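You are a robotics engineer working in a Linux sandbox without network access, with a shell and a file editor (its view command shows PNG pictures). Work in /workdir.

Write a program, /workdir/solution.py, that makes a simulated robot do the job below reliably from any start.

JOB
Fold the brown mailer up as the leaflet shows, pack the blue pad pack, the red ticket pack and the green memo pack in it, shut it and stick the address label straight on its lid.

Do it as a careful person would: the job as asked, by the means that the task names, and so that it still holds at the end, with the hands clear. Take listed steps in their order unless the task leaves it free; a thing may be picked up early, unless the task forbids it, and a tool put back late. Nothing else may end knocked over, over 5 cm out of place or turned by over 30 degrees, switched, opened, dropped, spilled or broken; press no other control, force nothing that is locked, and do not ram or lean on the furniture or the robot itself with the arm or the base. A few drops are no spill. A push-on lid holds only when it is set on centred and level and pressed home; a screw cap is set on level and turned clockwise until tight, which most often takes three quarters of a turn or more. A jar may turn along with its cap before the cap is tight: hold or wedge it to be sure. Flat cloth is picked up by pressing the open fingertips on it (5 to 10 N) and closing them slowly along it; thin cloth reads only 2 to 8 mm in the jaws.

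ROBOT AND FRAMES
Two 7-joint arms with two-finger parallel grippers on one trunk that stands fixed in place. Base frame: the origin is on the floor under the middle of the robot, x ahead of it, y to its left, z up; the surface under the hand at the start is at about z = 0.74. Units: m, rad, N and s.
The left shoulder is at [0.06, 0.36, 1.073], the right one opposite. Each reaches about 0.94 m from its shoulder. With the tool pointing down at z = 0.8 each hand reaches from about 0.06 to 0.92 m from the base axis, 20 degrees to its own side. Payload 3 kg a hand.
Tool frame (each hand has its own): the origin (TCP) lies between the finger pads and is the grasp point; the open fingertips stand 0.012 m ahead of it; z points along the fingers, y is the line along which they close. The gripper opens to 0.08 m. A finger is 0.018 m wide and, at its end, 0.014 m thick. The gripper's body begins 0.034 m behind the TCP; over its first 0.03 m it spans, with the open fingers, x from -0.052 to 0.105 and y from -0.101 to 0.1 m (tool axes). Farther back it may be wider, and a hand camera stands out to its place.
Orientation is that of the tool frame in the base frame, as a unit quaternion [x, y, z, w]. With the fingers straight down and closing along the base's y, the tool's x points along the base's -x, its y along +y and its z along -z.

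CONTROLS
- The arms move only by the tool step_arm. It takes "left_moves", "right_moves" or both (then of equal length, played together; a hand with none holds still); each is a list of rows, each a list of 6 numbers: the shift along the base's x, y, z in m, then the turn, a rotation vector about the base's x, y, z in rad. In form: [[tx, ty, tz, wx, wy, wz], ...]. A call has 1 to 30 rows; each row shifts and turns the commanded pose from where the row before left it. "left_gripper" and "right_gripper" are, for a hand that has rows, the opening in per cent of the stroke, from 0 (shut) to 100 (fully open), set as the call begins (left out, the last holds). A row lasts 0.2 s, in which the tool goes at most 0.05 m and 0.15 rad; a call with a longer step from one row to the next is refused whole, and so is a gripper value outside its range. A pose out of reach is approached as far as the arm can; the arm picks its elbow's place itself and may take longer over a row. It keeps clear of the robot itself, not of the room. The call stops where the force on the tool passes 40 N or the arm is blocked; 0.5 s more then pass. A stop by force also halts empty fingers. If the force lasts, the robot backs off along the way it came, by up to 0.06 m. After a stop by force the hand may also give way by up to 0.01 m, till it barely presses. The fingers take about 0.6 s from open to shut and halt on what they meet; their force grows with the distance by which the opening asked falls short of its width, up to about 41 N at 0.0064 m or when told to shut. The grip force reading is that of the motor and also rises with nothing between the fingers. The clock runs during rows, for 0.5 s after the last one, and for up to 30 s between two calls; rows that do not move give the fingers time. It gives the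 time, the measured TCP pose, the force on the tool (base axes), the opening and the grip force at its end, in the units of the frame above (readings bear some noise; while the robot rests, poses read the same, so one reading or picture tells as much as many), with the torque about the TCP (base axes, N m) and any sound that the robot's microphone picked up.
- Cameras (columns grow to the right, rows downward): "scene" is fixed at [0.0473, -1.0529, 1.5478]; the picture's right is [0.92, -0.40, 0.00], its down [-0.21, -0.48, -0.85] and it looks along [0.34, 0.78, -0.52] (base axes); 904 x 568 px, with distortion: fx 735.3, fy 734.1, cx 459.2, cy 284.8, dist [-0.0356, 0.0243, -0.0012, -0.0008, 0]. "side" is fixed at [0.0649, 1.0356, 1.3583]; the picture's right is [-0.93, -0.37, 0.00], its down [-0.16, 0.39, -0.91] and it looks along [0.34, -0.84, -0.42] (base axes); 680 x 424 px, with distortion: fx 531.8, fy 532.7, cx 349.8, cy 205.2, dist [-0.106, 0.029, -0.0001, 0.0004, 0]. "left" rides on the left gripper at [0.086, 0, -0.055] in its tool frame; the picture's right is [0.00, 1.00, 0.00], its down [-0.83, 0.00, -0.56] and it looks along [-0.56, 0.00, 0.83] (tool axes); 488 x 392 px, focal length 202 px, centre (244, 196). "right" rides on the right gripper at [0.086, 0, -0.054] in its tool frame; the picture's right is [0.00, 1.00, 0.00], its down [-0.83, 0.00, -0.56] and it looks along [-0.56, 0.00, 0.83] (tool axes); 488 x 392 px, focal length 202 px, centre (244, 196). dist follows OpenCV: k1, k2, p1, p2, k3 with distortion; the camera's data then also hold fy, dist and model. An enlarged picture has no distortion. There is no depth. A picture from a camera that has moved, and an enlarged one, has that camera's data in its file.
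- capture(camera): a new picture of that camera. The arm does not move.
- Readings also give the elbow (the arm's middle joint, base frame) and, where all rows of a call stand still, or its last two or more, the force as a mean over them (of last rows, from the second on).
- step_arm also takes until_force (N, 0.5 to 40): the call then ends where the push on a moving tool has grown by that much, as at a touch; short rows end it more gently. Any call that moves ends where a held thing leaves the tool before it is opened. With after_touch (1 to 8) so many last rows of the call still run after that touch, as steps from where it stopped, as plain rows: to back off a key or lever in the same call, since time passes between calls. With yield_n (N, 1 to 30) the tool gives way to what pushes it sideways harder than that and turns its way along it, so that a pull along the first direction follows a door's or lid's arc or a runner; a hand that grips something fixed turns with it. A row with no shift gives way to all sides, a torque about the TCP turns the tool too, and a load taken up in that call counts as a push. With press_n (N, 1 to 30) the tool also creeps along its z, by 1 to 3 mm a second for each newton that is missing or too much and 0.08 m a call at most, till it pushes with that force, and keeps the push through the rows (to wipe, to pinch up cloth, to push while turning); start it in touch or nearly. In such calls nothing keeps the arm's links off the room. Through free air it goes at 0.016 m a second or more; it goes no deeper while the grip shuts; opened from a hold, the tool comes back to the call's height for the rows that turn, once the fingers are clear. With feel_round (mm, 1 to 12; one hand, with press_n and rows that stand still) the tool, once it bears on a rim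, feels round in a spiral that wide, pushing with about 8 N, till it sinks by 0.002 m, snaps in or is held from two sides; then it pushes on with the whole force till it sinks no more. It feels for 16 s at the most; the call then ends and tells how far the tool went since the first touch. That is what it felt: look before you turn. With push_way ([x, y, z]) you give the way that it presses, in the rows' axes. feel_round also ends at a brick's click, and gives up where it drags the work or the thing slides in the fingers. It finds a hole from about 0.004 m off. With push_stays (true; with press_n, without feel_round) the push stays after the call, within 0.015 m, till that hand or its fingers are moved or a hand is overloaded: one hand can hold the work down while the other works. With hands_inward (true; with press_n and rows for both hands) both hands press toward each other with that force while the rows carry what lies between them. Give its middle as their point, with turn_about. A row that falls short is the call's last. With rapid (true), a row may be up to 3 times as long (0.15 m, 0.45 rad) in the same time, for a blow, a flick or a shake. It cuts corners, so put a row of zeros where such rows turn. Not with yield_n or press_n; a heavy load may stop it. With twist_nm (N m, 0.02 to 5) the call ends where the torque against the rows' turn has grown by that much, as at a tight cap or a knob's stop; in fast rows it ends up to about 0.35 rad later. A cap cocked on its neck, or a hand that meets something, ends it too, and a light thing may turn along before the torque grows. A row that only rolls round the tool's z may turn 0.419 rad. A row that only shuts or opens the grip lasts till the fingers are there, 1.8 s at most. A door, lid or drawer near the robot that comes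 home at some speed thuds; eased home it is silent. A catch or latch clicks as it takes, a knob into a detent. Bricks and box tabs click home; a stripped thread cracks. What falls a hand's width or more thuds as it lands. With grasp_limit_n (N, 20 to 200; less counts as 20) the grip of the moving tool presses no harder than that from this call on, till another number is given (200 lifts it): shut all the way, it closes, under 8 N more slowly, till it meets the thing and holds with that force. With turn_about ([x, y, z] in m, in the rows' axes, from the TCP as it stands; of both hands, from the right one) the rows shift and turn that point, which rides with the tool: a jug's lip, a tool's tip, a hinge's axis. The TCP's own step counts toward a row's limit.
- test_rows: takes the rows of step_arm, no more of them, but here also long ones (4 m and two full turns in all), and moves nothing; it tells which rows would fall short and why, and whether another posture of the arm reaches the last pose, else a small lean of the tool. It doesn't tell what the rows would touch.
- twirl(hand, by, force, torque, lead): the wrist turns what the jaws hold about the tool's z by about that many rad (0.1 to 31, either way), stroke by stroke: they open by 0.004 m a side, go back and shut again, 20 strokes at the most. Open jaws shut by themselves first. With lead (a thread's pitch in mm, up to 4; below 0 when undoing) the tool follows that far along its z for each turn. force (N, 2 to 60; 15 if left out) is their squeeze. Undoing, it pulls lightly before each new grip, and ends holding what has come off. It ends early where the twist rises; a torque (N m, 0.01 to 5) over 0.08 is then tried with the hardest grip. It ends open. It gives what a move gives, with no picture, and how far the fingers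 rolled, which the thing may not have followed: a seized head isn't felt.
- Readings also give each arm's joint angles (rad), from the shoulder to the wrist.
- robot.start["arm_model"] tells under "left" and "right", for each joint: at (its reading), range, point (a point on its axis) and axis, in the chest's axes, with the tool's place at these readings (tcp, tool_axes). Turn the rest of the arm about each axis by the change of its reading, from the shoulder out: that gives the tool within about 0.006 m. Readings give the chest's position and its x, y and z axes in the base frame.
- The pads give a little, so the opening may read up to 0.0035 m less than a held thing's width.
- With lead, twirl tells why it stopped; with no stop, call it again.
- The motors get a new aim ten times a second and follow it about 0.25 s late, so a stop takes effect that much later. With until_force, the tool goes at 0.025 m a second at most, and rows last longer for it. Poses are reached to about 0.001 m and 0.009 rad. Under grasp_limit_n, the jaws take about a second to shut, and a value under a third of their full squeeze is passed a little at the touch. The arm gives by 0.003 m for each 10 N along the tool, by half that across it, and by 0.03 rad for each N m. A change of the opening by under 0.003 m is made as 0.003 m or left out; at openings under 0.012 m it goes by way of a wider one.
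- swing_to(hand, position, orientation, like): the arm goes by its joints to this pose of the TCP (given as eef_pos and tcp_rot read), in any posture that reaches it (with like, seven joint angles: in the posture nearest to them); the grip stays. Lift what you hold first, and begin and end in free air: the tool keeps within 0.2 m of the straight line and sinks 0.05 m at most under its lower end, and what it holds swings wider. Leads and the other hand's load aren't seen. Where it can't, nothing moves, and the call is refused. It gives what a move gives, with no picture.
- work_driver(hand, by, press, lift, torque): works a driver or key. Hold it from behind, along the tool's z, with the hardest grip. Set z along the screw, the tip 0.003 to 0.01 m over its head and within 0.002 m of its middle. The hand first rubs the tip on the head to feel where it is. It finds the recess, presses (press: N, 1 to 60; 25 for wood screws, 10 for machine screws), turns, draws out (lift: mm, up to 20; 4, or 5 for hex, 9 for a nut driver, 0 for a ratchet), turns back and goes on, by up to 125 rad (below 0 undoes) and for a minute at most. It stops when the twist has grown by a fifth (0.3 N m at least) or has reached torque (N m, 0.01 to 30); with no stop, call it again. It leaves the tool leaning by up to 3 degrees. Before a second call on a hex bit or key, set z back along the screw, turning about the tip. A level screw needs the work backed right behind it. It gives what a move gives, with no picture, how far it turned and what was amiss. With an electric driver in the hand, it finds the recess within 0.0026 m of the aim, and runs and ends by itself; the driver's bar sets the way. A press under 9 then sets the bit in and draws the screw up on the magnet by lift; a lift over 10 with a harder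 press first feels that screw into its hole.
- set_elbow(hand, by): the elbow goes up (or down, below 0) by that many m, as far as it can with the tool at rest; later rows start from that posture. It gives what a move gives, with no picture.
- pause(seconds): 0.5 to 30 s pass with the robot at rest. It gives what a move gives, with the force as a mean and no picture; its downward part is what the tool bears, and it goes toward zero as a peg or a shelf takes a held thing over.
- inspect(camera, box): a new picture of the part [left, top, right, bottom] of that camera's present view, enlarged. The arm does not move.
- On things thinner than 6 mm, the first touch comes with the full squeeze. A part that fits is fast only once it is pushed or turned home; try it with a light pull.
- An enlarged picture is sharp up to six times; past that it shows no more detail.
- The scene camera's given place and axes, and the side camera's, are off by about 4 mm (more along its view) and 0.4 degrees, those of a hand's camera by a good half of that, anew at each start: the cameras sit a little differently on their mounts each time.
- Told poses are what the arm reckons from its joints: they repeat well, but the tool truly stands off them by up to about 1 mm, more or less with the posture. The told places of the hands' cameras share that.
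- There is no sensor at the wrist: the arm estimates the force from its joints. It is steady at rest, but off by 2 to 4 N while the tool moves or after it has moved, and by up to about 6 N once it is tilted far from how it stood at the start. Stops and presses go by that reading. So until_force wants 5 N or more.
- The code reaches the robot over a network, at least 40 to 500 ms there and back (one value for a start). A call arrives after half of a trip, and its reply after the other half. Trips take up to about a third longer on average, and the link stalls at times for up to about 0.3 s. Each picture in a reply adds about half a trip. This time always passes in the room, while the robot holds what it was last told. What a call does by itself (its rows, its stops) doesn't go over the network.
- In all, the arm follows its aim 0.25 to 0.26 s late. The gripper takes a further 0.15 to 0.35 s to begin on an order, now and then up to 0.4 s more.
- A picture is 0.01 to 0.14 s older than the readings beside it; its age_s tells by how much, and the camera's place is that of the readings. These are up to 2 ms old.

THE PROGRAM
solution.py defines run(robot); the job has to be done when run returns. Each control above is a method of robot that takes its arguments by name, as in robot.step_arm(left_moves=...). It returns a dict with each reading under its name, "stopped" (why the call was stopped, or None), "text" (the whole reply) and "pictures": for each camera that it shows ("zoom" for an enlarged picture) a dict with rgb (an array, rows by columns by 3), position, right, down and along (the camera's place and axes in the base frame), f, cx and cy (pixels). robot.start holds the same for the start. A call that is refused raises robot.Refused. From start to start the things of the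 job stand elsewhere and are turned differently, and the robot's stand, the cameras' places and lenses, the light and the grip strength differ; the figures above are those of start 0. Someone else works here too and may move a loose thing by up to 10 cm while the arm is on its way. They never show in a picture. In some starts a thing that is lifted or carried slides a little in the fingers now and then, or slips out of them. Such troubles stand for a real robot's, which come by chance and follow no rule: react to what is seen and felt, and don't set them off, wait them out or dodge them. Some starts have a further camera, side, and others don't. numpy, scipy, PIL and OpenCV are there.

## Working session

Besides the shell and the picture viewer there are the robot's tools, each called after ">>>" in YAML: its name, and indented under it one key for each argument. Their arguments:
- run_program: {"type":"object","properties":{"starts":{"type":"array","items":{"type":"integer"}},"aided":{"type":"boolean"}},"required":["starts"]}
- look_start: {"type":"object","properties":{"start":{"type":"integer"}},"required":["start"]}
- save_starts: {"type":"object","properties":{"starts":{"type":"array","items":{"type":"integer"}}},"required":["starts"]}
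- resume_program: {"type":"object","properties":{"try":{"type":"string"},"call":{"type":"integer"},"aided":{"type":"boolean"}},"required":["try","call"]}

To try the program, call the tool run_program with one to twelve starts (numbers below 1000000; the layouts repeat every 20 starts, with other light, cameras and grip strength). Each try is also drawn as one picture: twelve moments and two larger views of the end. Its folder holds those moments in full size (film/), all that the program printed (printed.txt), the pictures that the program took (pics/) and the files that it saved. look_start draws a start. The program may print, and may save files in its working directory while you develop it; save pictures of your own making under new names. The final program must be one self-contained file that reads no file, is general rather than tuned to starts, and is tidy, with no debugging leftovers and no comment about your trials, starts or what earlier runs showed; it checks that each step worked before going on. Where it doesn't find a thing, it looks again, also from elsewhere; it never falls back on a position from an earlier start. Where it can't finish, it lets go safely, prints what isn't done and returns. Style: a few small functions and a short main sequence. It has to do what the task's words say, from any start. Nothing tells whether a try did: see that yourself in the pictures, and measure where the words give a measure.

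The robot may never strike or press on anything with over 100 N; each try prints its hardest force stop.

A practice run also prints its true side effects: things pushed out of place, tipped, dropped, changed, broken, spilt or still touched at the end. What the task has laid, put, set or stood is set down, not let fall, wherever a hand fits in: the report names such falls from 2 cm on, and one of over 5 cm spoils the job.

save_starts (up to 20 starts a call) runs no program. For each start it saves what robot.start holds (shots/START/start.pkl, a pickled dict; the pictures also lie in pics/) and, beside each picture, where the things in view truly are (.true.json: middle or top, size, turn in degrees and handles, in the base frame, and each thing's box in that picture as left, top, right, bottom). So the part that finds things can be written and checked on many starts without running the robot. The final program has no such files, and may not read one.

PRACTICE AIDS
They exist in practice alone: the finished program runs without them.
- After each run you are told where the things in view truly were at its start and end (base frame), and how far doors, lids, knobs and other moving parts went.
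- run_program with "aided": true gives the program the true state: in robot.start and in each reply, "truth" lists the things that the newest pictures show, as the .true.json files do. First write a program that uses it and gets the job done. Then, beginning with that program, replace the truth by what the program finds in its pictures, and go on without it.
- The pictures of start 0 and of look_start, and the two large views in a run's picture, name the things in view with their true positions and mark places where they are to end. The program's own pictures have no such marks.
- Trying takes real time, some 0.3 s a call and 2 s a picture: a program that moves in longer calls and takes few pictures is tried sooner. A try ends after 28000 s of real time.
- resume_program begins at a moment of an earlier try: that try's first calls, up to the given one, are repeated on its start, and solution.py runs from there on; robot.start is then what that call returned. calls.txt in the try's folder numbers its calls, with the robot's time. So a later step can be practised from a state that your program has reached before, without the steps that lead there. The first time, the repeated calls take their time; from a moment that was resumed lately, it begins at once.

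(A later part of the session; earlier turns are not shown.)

```bash
cd /workdir && sed -n 1,330p src/c.py
```

```text
class Bench:
    """The robot, the table and what is known of the things on it."""

    def __init__(self, robot):
        self.robot, self.readings, self.clicks, self.script = robot, robot.start, 0, None
        self.hands = self.right, self.left = Hand(self, 'right', -1), Hand(self, 'left', 1)
        self.mailer = Thing('brown mailer', 'brown', mailer_panels())
        self.mailer.state['x'], self.mailer.slack['pitch'] = 450, 0.5
        self.packs = [Pack('blue pad pack', 'blue', 120, 52), Pack('red ticket pack', 'red', 100, 50),
                      Pack('green memo pack', 'green', 85, 55)]
        self.label = Thing('address label', 'white', LABEL_PANELS)
        self.label.state['z'] = LABEL_HEIGHT
        self.table = self.clutter = self.claimed = None
        self.last_moved = self.right

    @property
    def rehearsing(self):
        return self.script is not None

    @property
    def loose_packs(self):
        return [pack for pack in self.packs if not pack.state['z']]

    def call(self, control, **arguments):
        try:
            self.readings = getattr(self.robot, control)(**arguments)
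        except self.robot.Refused as refusal:
            raise Trouble(f'{control} refused: {refusal}')
        self.clicks += 'click' in self.readings['text']
        return self.readings

    def check(self, condition, complaint):
        if not (condition or self.rehearsing):
            raise Trouble(complaint)

    def rehearse(self, action):
        """The action's script: (hand, pose, whether the hand may take a new posture there), step by step."""
        actors = [*self.hands, self.mailer, self.label, *self.packs]
        saved = [{key: copy(value) if isinstance(value, dict) else value for key, value in vars(actor).items()}
                 for actor in actors]
        outer, self.script = self.script, []
        action()
        script, self.script = self.script, outer
        for actor, attributes in zip(actors, saved):
            vars(actor).update(attributes)
        return script

    def recognise(self, thing, views):
        """Fit the thing where it is expected, else wherever on the table it shows."""
        expected = dict(thing.state)
        for anywhere in (False, True):
            if anywhere:
                search(thing, views, GRID[::2, ::2][self.table[::2, ::2]])
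            if fit(thing, views) > 0.55 and showing(thing, views) > 0.3:
                thing.fresh = []
                return True
            thing.state.update(expected)
        return False

    def locate(self, *things):
        """Look at the things, from more places if need be; True if the first is about where it was."""
        if self.rehearsing:
            return True
        before = things[0].place
        views = [hand.view() for hand in self.hands]
        missing = [thing for thing in things if not self.recognise(thing, views)]
        if missing:
            for hand in self.hands:
                if hand.parked:
                    hand.look_down()
                    views.append(hand.view())
                    hand.park()
        for thing in missing:
            self.check(self.recognise(thing, views), f'cannot find the {thing.name}')
        return np.abs(things[0].place - before).max() < 4

    def locate_all(self):
        self.locate(self.mailer, self.label, *self.loose_packs)

    def survey(self):
        """Find the table and the things, and learn from the flat blank how the cameras sit."""
        views = []
        for hand in self.hands:
            hand.look_down()
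            views.append(hand.view())
        self.table = footprint([GRID[bare_table(views)]])
        search(self.mailer, views, GRID[::2, ::2][self.table[::2, ::2]])
        for hand in self.hands:
            hand.park()
            views.append(hand.view())
        agreement = fit(self.mailer, views, [hand.mount for hand in self.hands])
        self.check(agreement > 0.7, f'cannot find the {self.mailer.name}')
        bare = bare_table(views)
        self.table = footprint([GRID[bare]])
        for thing in (*self.packs, self.label):
            if not self.recognise(thing, views):
                self.locate(thing)
        known = footprint([solid for thing in (self.mailer, *self.packs) for solid in thing.solids(thing.frame)])
        known = grown(known, 7) | grown(footprint([placed(self.label.frame, FEEDER)]), 15)
        self.clutter = grown(shrunk(shrunk(self.table, 5) & ~bare & ~known, 5), 5)

    def under_packs(self, but=None):
        return footprint([pack.solids(pack.frame)[0] for pack in self.loose_packs if pack is not but])

    def best_place(self, action, liked, places, pack_room=0, keep_off=()):
        """The one of the places (x, y, yaw) for the mailer, near the liked one, with room for the action.

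        In a rehearsal, packs can still be set aside; the room that is needed is then noted in `claimed`.
        """
        box, script = self.mailer, self.rehearse(action)
        own = filled(box.solids(np.eye(4)))
        cost, hands = (((places - liked) / (50, 70, 15)) ** 2).sum(1), []
        for hand in {hand for hand, _, _ in script}:
            poses = np.linalg.inv(box.frame) @ [pose for mover, pose, _ in script if mover is hand]
            hands += [np.c_[placed(pose, HAND_BALLS[:, :3]), HAND_BALLS[:, 3]] for pose in poses]
            cost += 0.02 * hand.arm.stretch(poses, places) ** 2
        hands = np.concatenate(hands)

        def crowding(mask, top):
            on_the_way = [lack(mask, own, top, box.place + share * (places - box.place), 0) for share in (0.3, 0.6)]
            return (np.array([lack(mask, np.r_[own, hands], top, places, 15), *on_the_way]) ** 2).sum(0)

        cost += np.minimum(0.05 * crowding(self.under_packs(), PACK_HEIGHT + 5), 3 if self.rehearsing else np.inf)
        cost += 0.1 * crowding(footprint([placed(self.label.frame, FEEDER)]), LABEL_HEIGHT + 12)
        cost += 0.05 * crowding(self.clutter, TALL)
        cost += lack(self.table, hands, -3, places, 8) ** 2
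        if box.state['front'] > 45:
            cost += lack(~self.table, own[np.abs(own[:, 1]) < 200], CARD, places, 12) ** 2
        if pack_room:
            cost += 0.02 * lack(self.under_packs(), own, np.inf, places, pack_room) ** 2
        if len(keep_off):
            cost += 0.05 * lack(footprint(keep_off), own, np.inf, places, 0) ** 2
        best = places[cost.argmin()]
        if self.rehearsing:
            way = box.place + np.linspace(0, 1, 8)[:, None] * (best - box.place)
            self.claimed |= covered(own, PACK_HEIGHT + 5, way) | covered(hands, PACK_HEIGHT + 5, best[None])
        return dict(zip(('x', 'y', 'yaw'), best))

    def spare_place(self, pack):
        """A place for the pack outside the claimed room, where it is easy to pick up again."""
        places = np.mgrid[330:740:15, 100:520:15, -90:90:22.5].reshape(3, -1).T
        own = filled(pack.solids(np.eye(4)))
        cost = (((places - pack.place) / (120, 120, 120)) ** 2).sum(1)
        cost += 0.01 * self.left.arm.stretch(tool(60 * H, -H, U)[None], places, least=320) ** 2
        for mask, wanted in ((self.claimed, 28), (self.under_packs(but=pack), 35), (~self.table, 25), (self.clutter, 90)):
            cost += 0.05 * lack(mask, own, np.inf, places, wanted) ** 2
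        return dict(zip(('x', 'y', 'yaw'), places[cost.argmin()]))

    def let_go(self):
        """Open the hands and take them clear, the working one first; one that is hemmed in tries again."""
        for attempt, hand in enumerate(2 * [self.last_moved, self.last_moved.other]):
            try:
                if not hand.parked:
                    if attempt > 1:
                        self.call('set_elbow', hand=hand.name, by=0.1)
                    hand.aim = hand.measured()
                    hand.grip(max(40, 1000 * hand.reading('gripper_width')))
                    hand.rise(60)
                    hand.park()
            except Trouble as trouble:
                print(trouble)
        self.mailer.state['pitch'] = 0.0


def perform(hand, *ways):
    """Act in the easiest of the ways, after the parked hand has taken the best posture for it."""
    if hand.bench.rehearsing:
        hand.bench.script.append((hand, hand.aim, True))
        ways[0]()
    else:
        ways[hand.take_posture([hand.bench.rehearse(way) for way in ways])]()


def approach(hand, thing, pose, grip, height=200):
    """Go to `pose()` beside a loose thing, and follow it if it has been moved meanwhile."""
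    for _ in range(4):
        hand.travel(pose(), grip, height)
        if hand.bench.locate(thing):
            return
    raise Trouble(f'the {thing.name} does not stay in place')


# ------------------------------------------------ holding and moving the mailer

def pin(hand, box, point, toward, tilt, x, force=28, grip=72):
    """Press the fingertips on a flat panel, with the hand leaning out of the way."""
    def pose():
        return box.tool(point + CARD * H, lean(toward, tilt), x, (9 * np.sign(toward @ x), 0, 12))

    approach(hand, box, lambda: rigid(30 * H) @ pose(), grip)
    hand.touch(pose())
    hand.press(force)


def unpin(hand):
    hand.rise(40)
    hand.park()


def drag(hand, box, place, top):
    """Shift the mailer under pressing fingertips."""
    approach(hand, box, lambda: box.tool((10, 0, top + 25), -H, -U), 72)
    hand.touch(box.tool((10, 0, top), -H, -U))
    shift = (place['x'] - box.state['x'], place['y'] - box.state['y'], 0)
    hand.go(rigid(shift) @ hand.aim, step=4, press_n=13, push_way=[0, 0, -1])
    box.state.update(place)
    unpin(hand)
    hand.bench.locate(box)


def front_grip(hand, box, fold, back=0):
    grip = tool(FRONT_CREASE + 58 * hand.out + (52 + back) * H, lean(hand.out, 20), hand.out)
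    return box.frame @ about(FRONT_CREASE, (fold - 90) * V) @ grip


def hold_front(hand, box):
    """Pinch the front wall and stand it upright."""
    approach(hand, box, lambda: front_grip(hand, box, box.state['front'], 50), 44)
    hand.go(front_grip(hand, box, box.state['front']), step=15)
    hand.grip(0)
    hand.bench.check(hand.holds(0.5, 6), 'missed the front wall')
    hand.go(*[front_grip(hand, box, fold) for fold in np.linspace(box.state['front'], 90, 4)], step=8)
    box.state['front'] = 90


def release_front(hand, box):
    hand.grip(50)
    hand.go(front_grip(hand, box, 85, 60), step=20)


def side_grip(hand, box, back=0):
    fingers = lean(-U, 24)
    return box.tool(-33 * U + 79 * hand.out + 58 * H - back * fingers, fingers, -U)


def hold_side(hand, box):
    approach(hand, box, lambda: side_grip(hand, box, 60), 40, height=270)
    hand.go(side_grip(hand, box), step=15)
    hand.grip(0)
    hand.bench.check(hand.holds(4, 14), 'missed the side wall')


def release_side(hand, box):
    hand.grip(40)
    hand.go(side_grip(hand, box, 70), step=20)


def pin_rim(hand, box):
    """Press on the outer edge of a side wall, which leaves the inside and the lid's way free."""
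    def pose():
        return box.tool(-8 * U + 80 * hand.out + 77.7 * H, lean(hand.out, 38), hand.out, (-9, 0, 12))

    approach(hand, box, lambda: moved(pose(), box.frame[:3, :3] @ (30 * hand.out + 12 * H)), 0)
    hand.touch(pose())
    hand.press(22)


def carry(hand, box, step=12, **goal):
    """Bring the held mailer to a new place, pitch or fold of its front wall."""
    def front_wall():
        return box.frame @ about(FRONT_CREASE, box.state['front'] * V)

    grip, start, poses = np.linalg.inv(front_wall()) @ hand.aim, dict(box.state), []
    for share in np.linspace(0, 1, 9)[1:]:
        box.state.update({key: start[key] + share * (end - start[key]) for key, end in goal.items()})
        poses.append(front_wall() @ grip)
    hand.go(*poses, step=step)
    hand.bench.check(hand.holds(0.5, 14), f'the {box.name} slipped out of the fingers')


# -------------------------------------------------------------------- folding

def on_panel(crease, flat, fold, reach, off=MID):
    """A point `reach` along a panel that is folded up from `flat`, and `off` behind its middle."""
    return crease + reach * arc(flat, H, fold) + off * arc(flat, H, fold - 90)


def resting(point, normal, z, x, y=0, half=13.5):
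    """The tool pose whose fingertip, centred on the tool's `y`, rests on a plane through the point."""
    axes = tool(point, z, x)[:3, :3]
    return tool(point + normal * (np.abs(normal @ axes) @ (9, half, 0)), z, x, (0, y, 12))


def fold_front_wall(hand, box):
    """Lift the overhanging wall from below and bend it well past upright."""
    def at(fold, reach, tilt=20, depth=12):
        point = on_panel(FRONT_CREASE + 35 * hand.out, -U, fold, reach)
        return box.tool(point, lean(-U, tilt), -U, (-9, 0, depth))

    hand.travel(at(20, 90, 14, 2), 0)
    hand.go(at(0, 84, 14, 2), at(0, 74, 14, 2), step=10, wait=0)
    hand.go(at(0, 69, 14, 2), step=1)
    hand.go(*[at(fold, 69, 14 + fold / 4, 2) for fold in range(4, 40, 5)], step=4)
    hand.go(*[at(fold, 68, 24, 2) for fold in range(45, 76, 6)], step=8)
    hand.go(*[at(fold, 58) for fold in (*range(85, 136, 10), 143)], step=6, wait=50)
    hand.go(*[at(fold, 60) for fold in (130, 110, 90, 70)], at(55, 70), at(65, 130, 10), step=20)


def break_back_crease(holder, box):
    """Swing the base up against the pinned back wall, which leaves the lid standing off the table."""
    hand, front = holder.other, box.state['front']
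    pin(hand, box, 100 * U + 52 * hand.out, U, 36, -U, force=20, grip=30)
    carry(holder, box, step=15, pitch=64, front=front - 40)
    carry(holder, box, step=15, pitch=20, front=front - 12)
    hand.go(moved(hand.aim, 60 * hand.out + 200 * H), step=20)
    hand.reckon()
    carry(holder, box, step=15, pitch=0, front=front)


def under_tuck(hand, box, fold, v=67.5):
    point = on_panel(BACK_CREASE + v * hand.out, U, fold, 190, 17)
    return box.tool(point, lean(hand.out, 55), -hand.out, (0, 0, -3))


def reach_under_tuck(hand, box):
    hand.travel(under_tuck(hand, box, 20, 100), 0, height=150)
    hand.go(*[under_tuck(hand, box, fold) for fold in (20, 32, 38)], step=15)


def sweep_back_wall(hand, box):
    """With a finger under the tuck's side edge, take the lid and the back wall over."""
    hand.go(*[under_tuck(hand, box, fold) for fold in (44, 52, *range(60, 131, 10), 136, 142)], step=20, wait=50)
    hand.go(*[under_tuck(hand, box, fold) for fold in (130, 115, 100, 85, 70)], under_tuck(hand, box, 68, 190))


def crease_back_wall(hand, box):
    """Push on the back wall itself, so that it stays upright."""
    def at(fold):
```

```bash
cd /workdir && sed -n 330,645p src/c.py
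```

```text
    def at(fold):
        point = on_panel(BACK_CREASE + 35 * hand.out, U, fold, 60)
        return box.frame @ resting(point, arc(U, H, fold - 90), lean(U, np.clip(130 - fold, 5, 50)), U)

    behind_lid = (235 * np.cos(np.radians(box.state['back'])) - 4) * U + 40 * H
    behind_lid = moved(at(66), box.frame[:3, :3] @ behind_lid)
    hand.travel(behind_lid, 0, height=290)
    above = upright(moved(behind_lid, 195 * H))
    hand.go(*map(at, (66, 78, 90, 100, 110)), step=8)
    hand.go(*map(at, (120, 128, 134, 140, 144, 148)), step=4, wait=50)
    hand.go(*map(at, (135, 120, 105, 90, 75, 66)), behind_lid, above, step=20)


def nudge_back_wall(hand, box):
    """Tip the standing lid forward: the back ears pass the side wall's top only from an upright back wall."""
    def at(fold, reach=215):
        return box.tool(on_panel(BACK_CREASE + 45 * hand.out, U, fold, reach, 10.5), -H, -U)

    hand.travel(at(55), 0, height=270)
    hand.go(*map(at, (65, 75, 85, 100)), step=15, wait=4)
    hand.go(*map(at, (85, 75, 70)), at(70, 260), step=20)


def fold_front_ear(hand, box):
    def at(fold, reach=36):
        behind = arc(-U, hand.out, fold)
        point = -BASE_U * U + EAR_V * hand.out + 38 * H + reach * arc(hand.out, U, fold)
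        point += behind * (MID + np.abs(behind) @ (9, 6.75, 0))
        return box.tool(point, -H, -U, (0, -42.75 * hand.sign, 12))

    hand.travel(at(-15), 72)
    hand.go(*map(at, (*range(0, 136, 15), 145, 152)), step=8, wait=25)
    hand.go(*map(at, (130, 110, 90, 70)), at(70, 100), step=20)


def fold_back_ear(hand, box):
    """Hook the ear from behind with one finger, the hand leaning clear of the standing lid."""
    def at(fold, tilt, height=42, du=0, dv=0):
        behind = arc(U, hand.out, fold)
        thick = 9 / np.cos(np.radians(tilt)) + max(0, 60 - height) * np.tan(np.radians(tilt)) * (fold < 90)
        point = (BASE_U + du) * U + (EAR_V + dv) * hand.out + height * H + 38 * arc(hand.out, -U, fold)
        point += behind * (MID + np.abs(behind) @ (thick, 6.75, 0))
        x = arc(-U, -H, tilt)
        fingers = turned(lean(-U, tilt), x * hand.sign * 18 * np.clip(1.5 - fold / 60, 0.3, 1))
        return box.tool(point, fingers, x, (0, -42.75 * hand.sign, 12))

    hand.travel(at(0, 40, 70, -25, 20), 72)
    hand.go(at(0, 40, 49, -10, 20), at(0, 40, 49, 20, 20), at(0, 40, 49, 20), step=10)
    hand.go(at(0, 40, 48), at(15, 40, 47), at(30, 38, 45), at(45, 36, 44), at(60, 33), at(75, 28),
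            at(90, 25, 40, 2), at(105, 25, 38, 4), at(120, 25, 38, 7), at(135, 28, 38, 10),
            at(145, 30, 38, 13), at(153, 30, 38, 16), step=8, wait=25)
    hand.go(*[at(fold, 25, 40, 5) for fold in (130, 110, 90, 75)], at(75, 20, 100, -20), step=20)


def on_side(hand, outer, top, inner, reach):
    """A point on the outside of the inner wall, for these three folds of the side."""
    crease = (BASE_V * hand.out + MID * H + WALL * arc(hand.out, H, outer)
              + WALL_TOP * arc(hand.out, H, outer + top))
    return on_panel(crease, hand.out, outer + top + inner, reach)


def raise_side(hand, box):
    """The holder tips the mailer to let a finger under the side, which then stands it up and bends it in."""
    holder, out = hand.other, hand.out

    def under(point, tilt, depth):
        return box.tool(point + 25 * U, lean(out, tilt), out, (-9, 0, depth))

    def against(folds, reach, tilt, yaw=90, u=0, opened=False):
        fingers = lean(out, tilt)
        x = turned(arc(out, -H, tilt), -hand.sign * yaw * fingers)
        finger = (-38.75 * hand.sign, 6.75) if opened else ()
        return box.frame @ resting(on_side(hand, *folds, reach) + u * U, arc(out, H, sum(folds) - 90),
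                                   fingers, x, *finger)

    level, far = holder.aim, BASE_V if box.state[f'{holder.name} top'] > 45 else 230
    tip = about(-far * out, hand.sign * np.degrees(28 / (230 + far)) * U)
    hand.travel(under(on_side(hand, 0, 0, 0, 90) + 28 * H, 20, -6), 0)
    holder.go(box.frame @ tip @ np.linalg.inv(box.frame) @ level, step=6, wait=2)
    hand.go(under(on_side(hand, 0, 0, 0, 68) + 28 * H, 20, -6), under(on_side(hand, 7, 7, 6, 67), 24, -6), step=6)
    holder.go(level, step=4)
    hand.go(*[under(on_side(hand, outer, 7, 6, 67), 30, -6) for outer in range(12, 37, 6)],
            *[under(on_side(hand, outer, 7, 6, 67), 19 + 0.3 * outer, 0) for outer in range(42, 61, 6)], step=10)
    hand.go(against((70, 7, 6), 54, 28, 0, 20),
            *[against((76, 7, 6), 52, 25, yaw) for yaw in (20, 40, 60, 75, 90)], step=10)
    hand.go(against((76, 7, 6), 52, 25, opened=True), wait=0)
    hand.grip(64)
    hand.go(*[against((outer, top, 9), 50, 25, opened=True)
              for outer, top in ((84, 8), (90, 12), (90, 30), (90, 45), (90, 58))],
            *[against((90, top, 10), 46, 20, u=7, opened=True) for top in (70, 82, 92)], step=8)
    for top, inner, tilt in ((105, 12, 12), (108, 25, 5), (108, 38, -3)):
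        point = on_side(hand, 90, top, inner, 40)
        opening = (85 - point @ out) / np.cos(np.radians(tilt))
        hand.go(box.tool(point + 7 * U, lean(out, tilt), -U, (0, -hand.sign * opening / 2, 12)), step=6)
        hand.grip(opening)


def lock_side(hand, box):
    """Squeeze the inner wall down between the fingers and press its tab into the slot."""
    def astride(tilt, opening, height, depth):
        point = 7 * U + 85 * hand.out + height * H
        return box.tool(point, lean(hand.out, tilt), -U, (0, hand.sign * opening / 2, depth))

    clicks = hand.bench.clicks
    hand.go(astride(-13, 34, 50, -6), step=6)
    for opening, grip in ((28, 28), (22, 22), (19, 0)):
        hand.go(astride(-13, opening, 50, -6), grip=grip, step=2, wait=3)
    hand.go(astride(0, 10, 30, 12), step=6, wait=2)
    hand.go(wait=20, press_n=30)
    hand.rise(12)
    hand.grip(40)
    hand.go(box.tool(80 * hand.out + 130 * H, -H, -U))
    hand.bench.check(hand.bench.clicks > clicks, f'the {hand.name} side wall did not lock')


def on_lid(back, reach, off=0):
    """A point `reach` up the lid, which leans back by `back`, and `off` its middle toward the inside."""
    return 52.6 * U + 72.4 * H + reach * arc(H, U, back) + off * arc(-U, H, back)


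def on_tuck(back, tuck_back, reach, off=0):
    return on_lid(back, LID) + reach * arc(H, U, tuck_back) + off * arc(-U, H, tuck_back)


def fold_wing(hand, box):
    """Sweep the wing in with one finger; the lid gives way backward as it goes."""
    def at(fold, back, side_tilt=0, tilt=-10, height=52, reach=48):
        behind = arc(U, hand.out, fold)
        point = on_lid(back, height) + WING_V * hand.out
        across = reach * arc(hand.out, -U, fold) + behind * (MID + np.abs(behind) @ (9, 6.75, 0))
        x = arc(-U, H, tilt)
        fingers = turned(lean(U, tilt), x * hand.sign * side_tilt)
        return box.tool(point + turned(across, back * V), fingers, x, (0, -42.75 * hand.sign, 12))

    hand.travel(at(-12, 12, 25, 18, 45, 100), 72, height=270)
    hand.go(at(-20, 15, 25, 18, 40, 52), step=15)
    hand.go(at(0, 0, 25, 16, 40), at(10, -5, 25, 14, 40), at(22, -5, 25, 12, 40), at(35, -3, 25, 8, 40),
            at(50, 0, 25, 0, 42), at(65, 3, 25, -6, 44), at(80, 6, 25, -10, 46), at(95, 9, 22, -10, 48),
            at(110, 12, 12, -10, 50), at(125, 16, 4), at(140, 21), at(150, 26), step=8, wait=8)
    hand.go(at(140, 17), at(120, 10, 6, -8), at(100, 8, 15, -5), at(75, 8, 25, 0), at(70, 8, 25, 0, 52, 100), step=20)


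def open_lid(hand, box):
    """Take the tuck and lay the lid back, clear of the packs' way; the upright tuck is folded by that."""
    def at(back, tuck_back, reach=46):
        return box.tool(on_tuck(back, tuck_back, reach) + 25 * hand.out, lean(U, tuck_back), hand.out)

    start = 90 - box.state['back'] - box.state['lid']
    hand.travel(at(start, start - box.state['tuck'], 80), 60, height=270)
    hand.go(at(start, start - box.state['tuck']), step=15)
    hand.grip(0)
    hand.bench.check(hand.holds(0.5, 6), 'missed the tuck')
    hand.go(*[at(back, -back / 10) for back in (*range(10, 91, 10), 97, 104)], step=12, wait=4)
    hand.go(*[at(back, 2 - back / 10) for back in (95, 85, 75, 65)], step=15)
    hand.grip(60)
    hand.go(at(65, -4, 110), step=20)


def lower_lid(hand, box):
    """Push the lid forward from behind, so that the wings go in."""
    def at(back, reach=84):
        point = on_lid(back, reach, -MID) + 35 * hand.out
        return box.tool(point, lean(U, np.clip(back / 3, 0, 16)), -U, (9, 0, 12))

    hand.travel(box.tool(182 * U + 35 * hand.out + 100 * H, -H, -U), 0, height=230)
    hand.go(*map(at, range(80, -77, -12)), step=15, wait=3)
    hand.go(*map(at, (-60, -45, -30, -15)), at(-10, 125), step=15)


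def tuck_in(hand, box):
    """With one finger on the lid and one on the tuck, steer the tuck behind the front wall and shut the lid."""
    def at(point, tilt, y=-29):
        return box.tool(point + 15 * hand.out, lean(-U, tilt), hand.out, (0, hand.sign * y, 12))

    def bent(lid, tuck, tilt):
        return at(on_tuck(-lid, -lid - tuck, 43, -MID), tilt)

    hand.travel(bent(10, 50, 0), 58, height=240)
    hand.go(bent(24, 58, 0), bent(34, 62, 4), bent(40, 68, 8), bent(43, 80, 14), bent(45, 92, 18),
            bent(47, 104, 18), bent(50, 115, 18), bent(55, 116, 18), bent(60, 115, 18), step=8)
    hand.go(at(-42 * U + 80 * H, 12), at(-47 * U + 80 * H, 6), at(-54 * U + 79 * H, 0), step=4, turn=3)
    hand.go(at(4 * U + 79 * H, 0, 40), grip=80, step=6, wait=3)
    hand.go(at(4 * U + 72 * H, 0, 40), step=2, wait=4)
    hand.rise(40)


# ------------------------------------------------------------- packs and label

def pack_grip(frame, pack, up, along, tilt):
    """Fingers across the pack near its end `along`, with the hand leaning that way by `tilt`."""
    return frame @ tool((pack.length / 2 - PACK_END) * along + (PACK_GRIP + up) * H, lean(along, tilt), along)


def check_held(hand, pack):
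    hand.bench.check(hand.holds(pack.width - 6, pack.width + 3), f'the {pack.name} is not in the fingers')


def fetch(hand, pack, along, tilt):
    def at(up):
        return pack_grip(pack.frame, pack, up, along, tilt)

    approach(hand, pack, lambda: at(37), pack.width + 14, height=230)
    hand.go(at(0), step=8)
    hand.go(grip=0, wait=7, grasp_limit_n=20)
    hand.go(at(30), step=10)
    check_held(hand, pack)


def set_down(hand, pack, along, tilt, place):
    pack.state.update(place)
    hand.travel(pack_grip(pack.frame, pack, 30, along, tilt), height=0)
    check_held(hand, pack)
    hand.go(pack_grip(pack.frame, pack, 1, along, tilt), step=5, until_force=12)
    hand.grip(pack.width + 14)
    hand.rise(50)


def stow(hand, box, pack, floor, tilt):
    """Lower the held pack to `floor`; where the fingers don't fit so far down, slant it to let its far end rest."""
    rise = (LOWEST_TIP - PACK_GRIP - floor) / (pack.length - PACK_END)
    slant = about(-pack.length / 2 * hand.out, np.clip(np.degrees(np.arcsin(rise)), 0, tilt + 16) * hand.sign * U)

    def at(height, aside=0):
        return pack_grip(box.frame @ rigid(aside * hand.out + height * H) @ slant, pack, 0, hand.out, tilt)

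    hand.travel(at(30, 215), height=0)
    hand.go(at(90, 175), at(90), step=20)
    check_held(hand, pack)
    hand.go(at(floor + 1), step=5, until_force=18)
    hand.bench.check(hand.aim[2, 3] < at(floor + 25)[2, 3], f'the {pack.name} does not go in')
    hand.grip(pack.width + 8)
    hand.go(at(110), step=12)
    pack.put(box.frame @ rigid(floor * H, 90 * H))


def corner_grip(frame, shift, pitch=28, roll=0):
    """The label's front right corner between the fingers, which come from the right."""
    fingers = turned(lean(-V, 90 - pitch), roll * V)
    return frame @ tool(LABEL_CORNER + shift - 9 * fingers, fingers, turned(-U, roll * V))


def peel(hand, label):
    """Peel the label from a corner; pulled by its middle it would lift the feeder."""
    approach(hand, label, lambda: corner_grip(label.frame, (-12, -32, 12)), 26, height=170)
    hand.go(corner_grip(label.frame, (0, -26, 0)), corner_grip(label.frame, (0, 0, -6)), step=6, wait=2)
    hand.go(grip=0, wait=7, grasp_limit_n=200)
    way = (((0, 0, -1), 8), ((0, 1, 4), 16), ((1, 3, 10), 22), ((3, 6, 18), 25), ((5, 11, 30), 25),
           ((8, 17, 45), 25), ((10, 22, 85), 25))
    hand.go(*[corner_grip(label.frame, shift, roll=roll) for shift, roll in way], step=3, turn=4.5)
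    hand.go(corner_grip(label.frame, (0, 22, 110)), step=15)
    hand.reckon()


def label_spot(box):
    return box.frame @ rigid(RIM * H - 20 * V)


def straighten_label(hand, label, box):
    """See how the label hangs over the lid and turn it straight; returns the frame for the grip.

    This has to come before the label touches the lid, where it begins to stick.
    """
    bench, frame = hand.bench, label_spot(box)
    hand.other.travel(frame @ tool(85 * V + 115 * H, -H, V), 80)
    wanted = frame @ rigid(HOVER)
    for _ in range(0 if bench.rehearsing else 4):
        hanging = Thing(label.name, label.colour, label.panels)
        hanging.put(wanted)
        hanging.state['slope'] = 33
        hanging.slack.update(z=3, pitch=4, slope=5)
        bench.check(bench.recognise(hanging, [hand.other.view()]), 'the label is not in the fingers')
        found = rigid((*hanging.place[:2], wanted[2, 3]), hanging.state['yaw'] * H)
        shift, turn = twist(found, wanted)
        if np.linalg.norm(shift) < 3 and abs(turn[2]) < 0.8:
            break
        frame = wanted @ np.linalg.inv(found) @ frame
        hand.go(corner_grip(frame, HOVER), step=5)
    return frame


def lay_label(hand, frame):
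    """Lower the held label until its free end lies on the lid."""
    hand.go(corner_grip(frame, (0, 6.7, 34)), corner_grip(frame, (0, 6.7, 26)), corner_grip(frame, (0, 2, 10)),
            corner_grip(frame, (0, 0.5, 4), 45), step=2, turn=4.5, wait=2)


def tack_label(hand, spot):
    """Dab the label's free part down and keep a finger on it."""
    def at(u, v, up=0):
        return spot @ tool((u, v, up), lean(hand.out, 30), hand.out, (9, 0, 12))

    hand.travel(at(16, 50, 36), 0, height=170)
    for u, v in ((16, 34), (-16, 34)):
        hand.touch(at(u, v), force=7)
        hand.rise(10)
    hand.touch(at(0, 26), force=7)
    hand.press(10)


def leave_label(hand, frame):
    hand.grip(8)
    hand.go(*[corner_grip(frame, (0, v, up), 45) for v, up in ((-5, 10), (-14, 19), (-35, 42))], step=3)
    hand.go(corner_grip(frame, (0, -120, 130), 45))


def smooth_label(hand, spot):
    hand.travel(spot @ tool(45 * H, -H, -U))
    for opening in (50, 19, 0):
        hand.grip(opening)
        for u in (20, 0, -20):
            hand.touch(spot @ tool(u * U, -H, -U), above=10, force=7)
            hand.rise(14)
```

```bash
cd /workdir && cat src/d.py; cat dev/tail.py dev/build.py
```

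```text
# --------------------------------------------------------------------- stages

PLACES = np.mgrid[330:620:12, -200:201:12, -30:31:7.5].reshape(3, -1).T.astype(float)


def shifts(box):
    """The places that the mailer can be dragged to."""
    return box.place + np.mgrid[-150:151:4, -150:151:10, :1].reshape(3, -1).T


def crease(hand, stroke, fold, least, most):
    """Make a fold with the stroke, unless it is there already, and see that it stays within these angles."""
    bench, box = hand.bench, hand.bench.mailer
    if least <= box.state[fold] <= most and not bench.rehearsing:
        return
    try:
        perform(hand, lambda: (stroke(hand, box), hand.park()))
    finally:
        box.expect(fold, (least + most) / 2)
    bench.locate(box)
    bench.check(least <= box.state[fold] <= most, f'the fold "{fold}" stands at {box.state[fold]:.0f} degrees')


def while_held(holder, hold, work, liked, **needs):
    """Take hold of the mailer, slide it to where there is room for the work, and do that."""
    bench, box = holder.bench, holder.bench.mailer
    bench.locate_all()
    place = bench.best_place(lambda: (hold(holder, box), work()), liked, PLACES, **needs)

    def action():
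        hold(holder, box)
        carry(holder, box, **place)
        holder.other.park()
        bench.locate(box)
        work()

    perform(holder, action)


def drag_to(hand, top, work, liked, **needs):
    """Drag the mailer, by its face at the height `top`, to where there is room for the work."""
    bench, box = hand.bench, hand.bench.mailer
    bench.locate_all()
    for _ in range(3):
        place = bench.best_place(work, (*liked, box.state['yaw']), shifts(box), **needs)
        if abs(place['x'] - box.state['x']) < 6 and abs(place['y'] - box.state['y']) < 25:
            return
        perform(hand, lambda: drag(hand, box, place, top))


def move_pack(hand, pack, put):
    """Pick the pack up, with whichever grip is easiest, and `put(along, tilt)` it somewhere."""
    def way(along, tilt):
        return lambda: (fetch(hand, pack, along, tilt), put(along, tilt), hand.park())

    perform(hand, *[way(along, tilt) for tilt in (15, 0, -15) for along in (U, -U)])


def make_room(bench):
    """Set aside the packs that lie where the mailer is going to be while it is still wide."""
    hand = bench.left
    bench.locate_all()
    bench.claimed = footprint([])
    bench.rehearse(lambda: (raise_front_wall(bench), raise_back_wall(bench), close_side(bench, hand)))
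    for pack in bench.packs:
        if (grown(bench.claimed, 5) & footprint(pack.solids(pack.frame))).any():
            place = bench.spare_place(pack)
            move_pack(hand, pack, lambda along, tilt: set_down(hand, pack, along, tilt, place))
            bench.locate(pack)


def raise_front_wall(bench):
    box, hand, holder = bench.mailer, bench.right, bench.left

    def work():
        pin(holder, box, 45 * U + 15 * holder.out, U, 36, -U)
        hand.park()
        bench.locate(box)
        crease(hand, fold_front_wall, 'front', 68, 96)
        unpin(holder)

    drag_to(holder, CARD, lambda: (work(), hold_front(hand, box)), (460, 30))
    perform(holder, work)


def raise_back_wall(bench):
    box, hand, holder = bench.mailer, bench.left, bench.right

    def pin_side():
        release_front(holder, box)
        pin(holder, box, 180 * holder.out, holder.out, 24, holder.out, grip=50)

    def start():
        break_back_crease(holder, box)
        box.expect('back', 25)
        reach_under_tuck(hand, box)
        box.expect('back', 38)
        pin_side()
        box.expect('back', 79)
        sweep_back_wall(hand, box)
        hand.park()

    def work():
        if box.state['back'] < 60:
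            perform(hand, start)
            bench.locate(box)
            bench.check(box.state['back'] > 60, 'the back wall did not come up')
        else:
            pin_side()
        box.state['back'] = min(box.state['back'], 78)
        crease(hand, crease_back_wall, 'back', 79, 93)
        unpin(holder)

    while_held(holder, hold_front, work, (470, 20, 13))


def close_side(bench, hand):
    """Turn both ears in and roll the side wall over them."""
    box, holder = bench.mailer, hand.other
    first = box.state[f'{holder.name} top'] < 45

    def back_ear(hand, box):
        carry(holder, box, pitch=20)
        fold_back_ear(hand, box)
        hand.park()
        carry(holder, box, pitch=0)

    def roll():
        raise_side(hand, box)
        if not first:
            release_front(holder, box)
            holder.park()
        lock_side(hand, box)
        hand.park()

    def work():
        crease(hand, back_ear, f'{hand.name} back ear', 65, 105)
        crease(hand, fold_front_ear, f'{hand.name} front ear', 65, 105)
        if first:
            perform(hand, lambda: (nudge_back_wall(hand, box), hand.park()))
        perform(hand, roll)
        if first:
            release_front(holder, box)
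            holder.park()

    while_held(holder, hold_front, work, (525, 20 - 40 * hand.sign, -3 + 4 * hand.sign))
    for fold, angle in (('front ear', 90), ('back ear', 90), ('outer', 90), ('top', 84), ('inner', 96)):
        box.fix(f'{hand.name} {fold}', angle)
    box.state.update(front=89, back=89)
    box.slack.update(lid=3, tuck=4)


def fold_lid_flaps(bench, hand):
    """Fold the hand's wing in; after the second wing, lay the lid back."""
    box, holder = bench.mailer, hand.other

    def lay_back(hand, box):
        open_lid(hand, box)
        box.expect('tuck', 60)

    def work():
        crease(hand, fold_wing, f'{hand.name} wing', 84, 110)
        if box.state[f'{holder.name} wing'] > 45:
            crease(hand, lay_back, 'lid', -75, -39)
        release_side(holder, box)
        holder.park()

    while_held(holder, hold_side, work, (510, 40 * hand.sign, -7 * hand.sign))


def put_in(hand, pack, floor):
    bench, box = hand.bench, hand.bench.mailer

    def put(_, tilt):
        stow(hand, box, pack, floor, tilt)
        bench.check(hand.sees(pack), f'the {pack.name} is not in the mailer')

    bench.locate(box, pack)
    move_pack(hand, pack, put)


def pack_up(bench):
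    box, hand, holder = bench.mailer, bench.left, bench.right

    def leave():
        release_front(hand, box)
        hand.park()
        if bench.rehearsing:
            pin_rim(holder, box)
            lower_lid(hand, box)

    def work():
        pin_rim(holder, box)
        for count, pack in enumerate(bench.packs):
            if not pack.state['z']:
                put_in(hand, pack, CARD + count * PACK_HEIGHT)
        unpin(holder)

    while_held(hand, hold_front, leave, (500, -30, 0), pack_room=85)
    perform(holder, work)


def shut_lid(bench):
    box, hand, holder = bench.mailer, bench.left, bench.right

    def shut(hand, box):
        tuck_in(hand, box)
        box.fix('tuck', 90)

    def work():
        pin_rim(holder, box)
        bench.locate(box)
        crease(hand, lower_lid, 'lid', 5, 51)
        crease(hand, shut, 'lid', 86, 96)
        unpin(holder)

    bench.locate(box)
    perform(holder, work)


def bring_label(bench):
    """Peel the label off, lay it straight on the lid and tack it there."""
    box, label, hand, helper = bench.mailer, bench.label, bench.right, bench.left

    def carry_over():
        hand.go(corner_grip(label_spot(box), HOVER + 60 * H), step=20)
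        bench.locate(box)
        hand.go(corner_grip(label_spot(box), HOVER), step=12, wait=2)

    def lay():
        frame = straighten_label(hand, label, box)
        lay_label(hand, frame)
        label.put(label_spot(box))
        tack_label(helper, label.frame)
        leave_label(hand, frame)
        hand.park()
        unpin(helper)

    def bring():
        peel(hand, label)
        bench.check(not helper.sees(label), 'the label stays on its feeder')
        carry_over()
        perform(helper, lay)

    if label.state['z'] < LABEL_HEIGHT:
        return
    bench.locate(box, label)
    apron = placed(label.frame, prism(oblong(-140, 0, -200, 60), 0, 0))
    drag_to(helper, RIM, lambda: (carry_over(), lay_label(hand, label_spot(box))), (500, 0), keep_off=[apron])
    perform(hand, bring)


def press_label(bench):
    box, label, hand = bench.mailer, bench.label, bench.left
    bench.locate(box, label)
    perform(hand, lambda: (smooth_label(hand, label.frame), hand.park()))
    bench.locate(box, label)
    shift, turn = twist(label.frame, label_spot(box))
    bench.check(np.abs(shift).max() < 15 and abs(turn[2]) < 5, 'the label is not straight on the lid')
    bench.check(box.state['lid'] > 86, 'the lid has come open')


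STAGES = [
    ('find the things', Bench.survey),
    ('make room', make_room),
    ('raise the front wall', raise_front_wall),
    ('raise the back wall', raise_back_wall),
    ('close the left side', lambda bench: close_side(bench, bench.left)),
    ('close the right side', lambda bench: close_side(bench, bench.right)),
    ('fold the right wing', lambda bench: fold_lid_flaps(bench, bench.right)),
    ('fold the left wing and the tuck', lambda bench: fold_lid_flaps(bench, bench.left)),
    ('put the packs in', pack_up),
    ('shut the lid', shut_lid),
    ('lay the label on the lid', bring_label),
    ('press the label down', press_label),
]


def succeeds(bench, name, stage):
    """Try a stage up to three times; each try takes up what is left of it."""
    for _ in range(3):
        try:
            stage(bench)
            return True
        except Trouble as trouble:
            print(f'{name}: {trouble}')
            bench.let_go()
    return False


def run(robot):
    bench = Bench(robot)
    for index, (name, stage) in enumerate(STAGES):
        if not succeeds(bench, name, stage):
            print('not done:', '; '.join(name for name, _ in STAGES[index:]))
            return
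    print('done')


# ---------------------------------------------------------------- dev hooks
import base64, pickle, sys, time, traceback
np.set_printoptions(precision=1, suppress=True, linewidth=200)
import builtins
LOG = open('log.txt', 'w')
def log(*a):
    builtins.print(*a, file=LOG, flush=True)
    if VERBOSE: builtins.print(*a)
def print(*a):
    builtins.print(*a, file=LOG, flush=True); builtins.print(' '.join(map(str, a))[:170])
SHORT = lambda n: (n.replace('brown mailer ', '').replace('lid wing', 'wing').replace('wall top', 'top').replace(' wall', '').replace(' flap', ''))
TINY = lambda n: n.replace('left ', 'l').replace('right ', 'r').replace('front ear', 'fe').replace('back ear', 'be')
class Spy:
    def __init__(s, robot):
        s.r, s.start, s.Refused, s.n, s.truth, s.t, s.looks = robot, dict(robot.start), robot.Refused, BASE_CALL, {}, 0, []
        s.note(s.start)
    def note(s, r):
        for t in r.get('truth') or []: s.truth[t['name']] = dict(t, when=s.n)
        s.t = r.get('time_s', s.t)
    def __getattr__(s, name):
        def f(**k):
            s.n += 1
            r = getattr(s.r, name)(**k); s.note(r)
            odd = [l for l in r['text'].split('\n') if any(w in l for w in ('heard', 'out of reach', 'fell short', 'meet'))]
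            if (r.get('stopped') and 'as much as was asked' not in r['stopped']) or odd:
                (log if 'click' in str(odd) else print)(f'   #{s.n} {where()}', (r.get('stopped') or '')[:90], [l[:110] for l in odd])
            if name == 'step_arm' and 'press_n' not in k:
                for h in ('left', 'right'):
                    if h + '_moves' in k and np.linalg.norm(r[h + '_force']) > 15: log(f'   #{s.n} {where()} {h} F', np.array(r[h + '_force']))
            return r
        return f
def where():
    f = sys._getframe(2)
    while f.f_code.co_name in ('go', 'travel', 'call', 'touch', 'rise', 'approach', 'grip', 'press', 'take_posture', 'view', '<listcomp>', '<lambda>', 'locate', 'recognise', 'spy_recognise', 'perform'): f = f.f_back
    return f.f_code.co_name
_recognise, _fit, _view, _best = Bench.recognise, fit, Hand.view, Bench.best_place
def spy_view(hand):
    v = _view(hand); v.call, v.hand = hand.bench.robot.n, hand.name; return v
def spy_fit(thing, views, *a):
    thing.q = _fit(thing, views, *a); return thing.q
def versus(spy, thing):
    T = {n: t for n, t in spy.truth.items() if t['when'] >= spy.n - 3}; o = ''
    t = T.get(thing.name)
    if t:
        e = thing.place - [1000 * t['centre'][0], 1000 * t['centre'][1], t['yaw'] + 90 * (thing.colour in ('brown', 'white'))]
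        e[2] = (e[2] + 90) % 180 - 90; o = f' err{e}' + (f" tilt{t['tilt']}" if t['tilt'] > 1 else '')
    if thing.colour == 'brown':
        now = {SHORT(n): t['now'] for n, t in T.items() if 'now' in t}
        o += ' ' + ' '.join(f'{TINY(k)}={thing.state[k]:.0f}' + (f'/{now[k]:.0f}' if k in now else '') for k in thing.panels
                            if k in thing.fresh0 or abs(now.get(k, thing.state[k]) - thing.state[k]) > 4)
    if thing.colour == 'white': o += f" slope{thing.state['slope']:.0f} pitch{thing.state['pitch']:.0f} z{thing.state['z']:.0f}"
    return o
def spy_recognise(bench, thing, views):
    before = copy(thing); before.state, before.slack = dict(thing.state), dict(thing.slack); thing.fresh0 = list(thing.fresh)
    ok = _recognise(bench, thing, views); spy = bench.robot; shown = showing(thing, views)
    spy.looks.append(dict(n=spy.n, before=vars(before), after=dict(thing.state), ok=ok, views=[(v.call, v.hand) for v in views],
                          truth={n: t for n, t in spy.truth.items() if t['when'] >= spy.n - 3},
                          cams={h.name: (h.mount.copy(), h.table_colour) for h in bench.hands}))
    text = versus(spy, thing)
    if True:
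        (log if ok else print)(f' #{spy.n} {spy.t:.0f}s {where()} {thing.colour}{"" if ok else " NOT FOUND"} {thing.place} q{thing.q:.2f} s{shown:.2f}{text}')
    return ok
def spy_best(bench, *a, **k):
    place = _best(bench, *a, **k)
    if not bench.rehearsing: log('  place', place if not isinstance(place, dict) else np.array(list(place.values())))
    return place
Bench.recognise, fit, Hand.view, Bench.best_place = spy_recognise, spy_fit, spy_view, spy_best
def snapshot(bench):
    return dict(n=bench.robot.n, start={k: bench.robot.start[k] for k in ('arm_model', 'chest position')},
                things=[vars(t) for t in (bench.mailer, bench.label, *bench.packs)],
                hands=[{k: v for k, v in vars(h).items() if k not in ('bench', 'arm')} for h in bench.hands],
                maps={k: np.packbits(getattr(bench, k)) for k in ('table', 'clutter') if getattr(bench, k) is not None})
def run(robot):
    spy = Spy(robot); state = pickle.loads(base64.b64decode(STATE)) if STATE else None
    if state: spy.start.update(state['start'])
    bench = Bench(spy)
    if state:
        for t, d in zip((bench.mailer, bench.label, *bench.packs), state['things']): t.state.update(d['state']); t.slack, t.fresh = d['slack'], d['fresh']
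        for h, d in zip(bench.hands, state['hands']): vars(h).update(d); h.reckon()
        for k, m in state['maps'].items(): setattr(bench, k, np.unpackbits(m)[:GRID[..., 0].size].reshape(GRID.shape[:2]) > 0)
    t0 = time.process_time()
    try:
        SETUP(bench); i = FIRST - 1
        for i, (name, stage) in list(enumerate(STAGES))[FIRST:LAST]:
            pickle.dump(snapshot(bench), open(f'state{i}.pkl', 'wb'))
            log(f'== {i} {name} #{spy.n} {spy.t:.0f}s cpu {time.process_time() - t0:.0f}')
            if not succeeds(bench, name, stage): print('NOT DONE'); break
        else: pickle.dump(snapshot(bench), open(f'state{i + 1}.pkl', 'wb')); print(f'END #{spy.n} {spy.t:.0f}s cpu {time.process_time() - t0:.0f}')
    except Exception: traceback.print_exc(file=sys.stdout)
    pickle.dump(spy.looks, open('looks.pkl', 'wb'))
def SETUP(bench): pass
"""python dev/build.py [run first [last]] [x=extra.py] : solution.py with dev hooks"""
import sys,glob,base64,pickle
A=[a for a in sys.argv[1:] if '=' not in a]; K=dict(a.split('=',1) for a in sys.argv[1:] if '=' in a)
job=''.join(open(f'/workdir/src/{c}.py').read() for c in 'abcd'); open('/workdir/job.py','w').write(job)
state,n,first,last='',0,int(K.get('first',0)),int(K.get('last',99))
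if A:
    first=int(A[1]); raw=open(glob.glob(f'/workdir/runs/{A[0]}*/state{first}.pkl')[0],'rb').read(); n=pickle.loads(raw)['n']; state=base64.b64encode(raw).decode(); print('resume at call',n)
    first=int(K.get('first',first))
open('/workdir/solution.py','w').write(job+f'\nSTATE,BASE_CALL,FIRST,LAST,VERBOSE={state!r},{n},{first},{last},{K.get("v",0)}\n'+open('/workdir/dev/tail.py').read()+(open(K['x']).read() if 'x' in K else ''))
```

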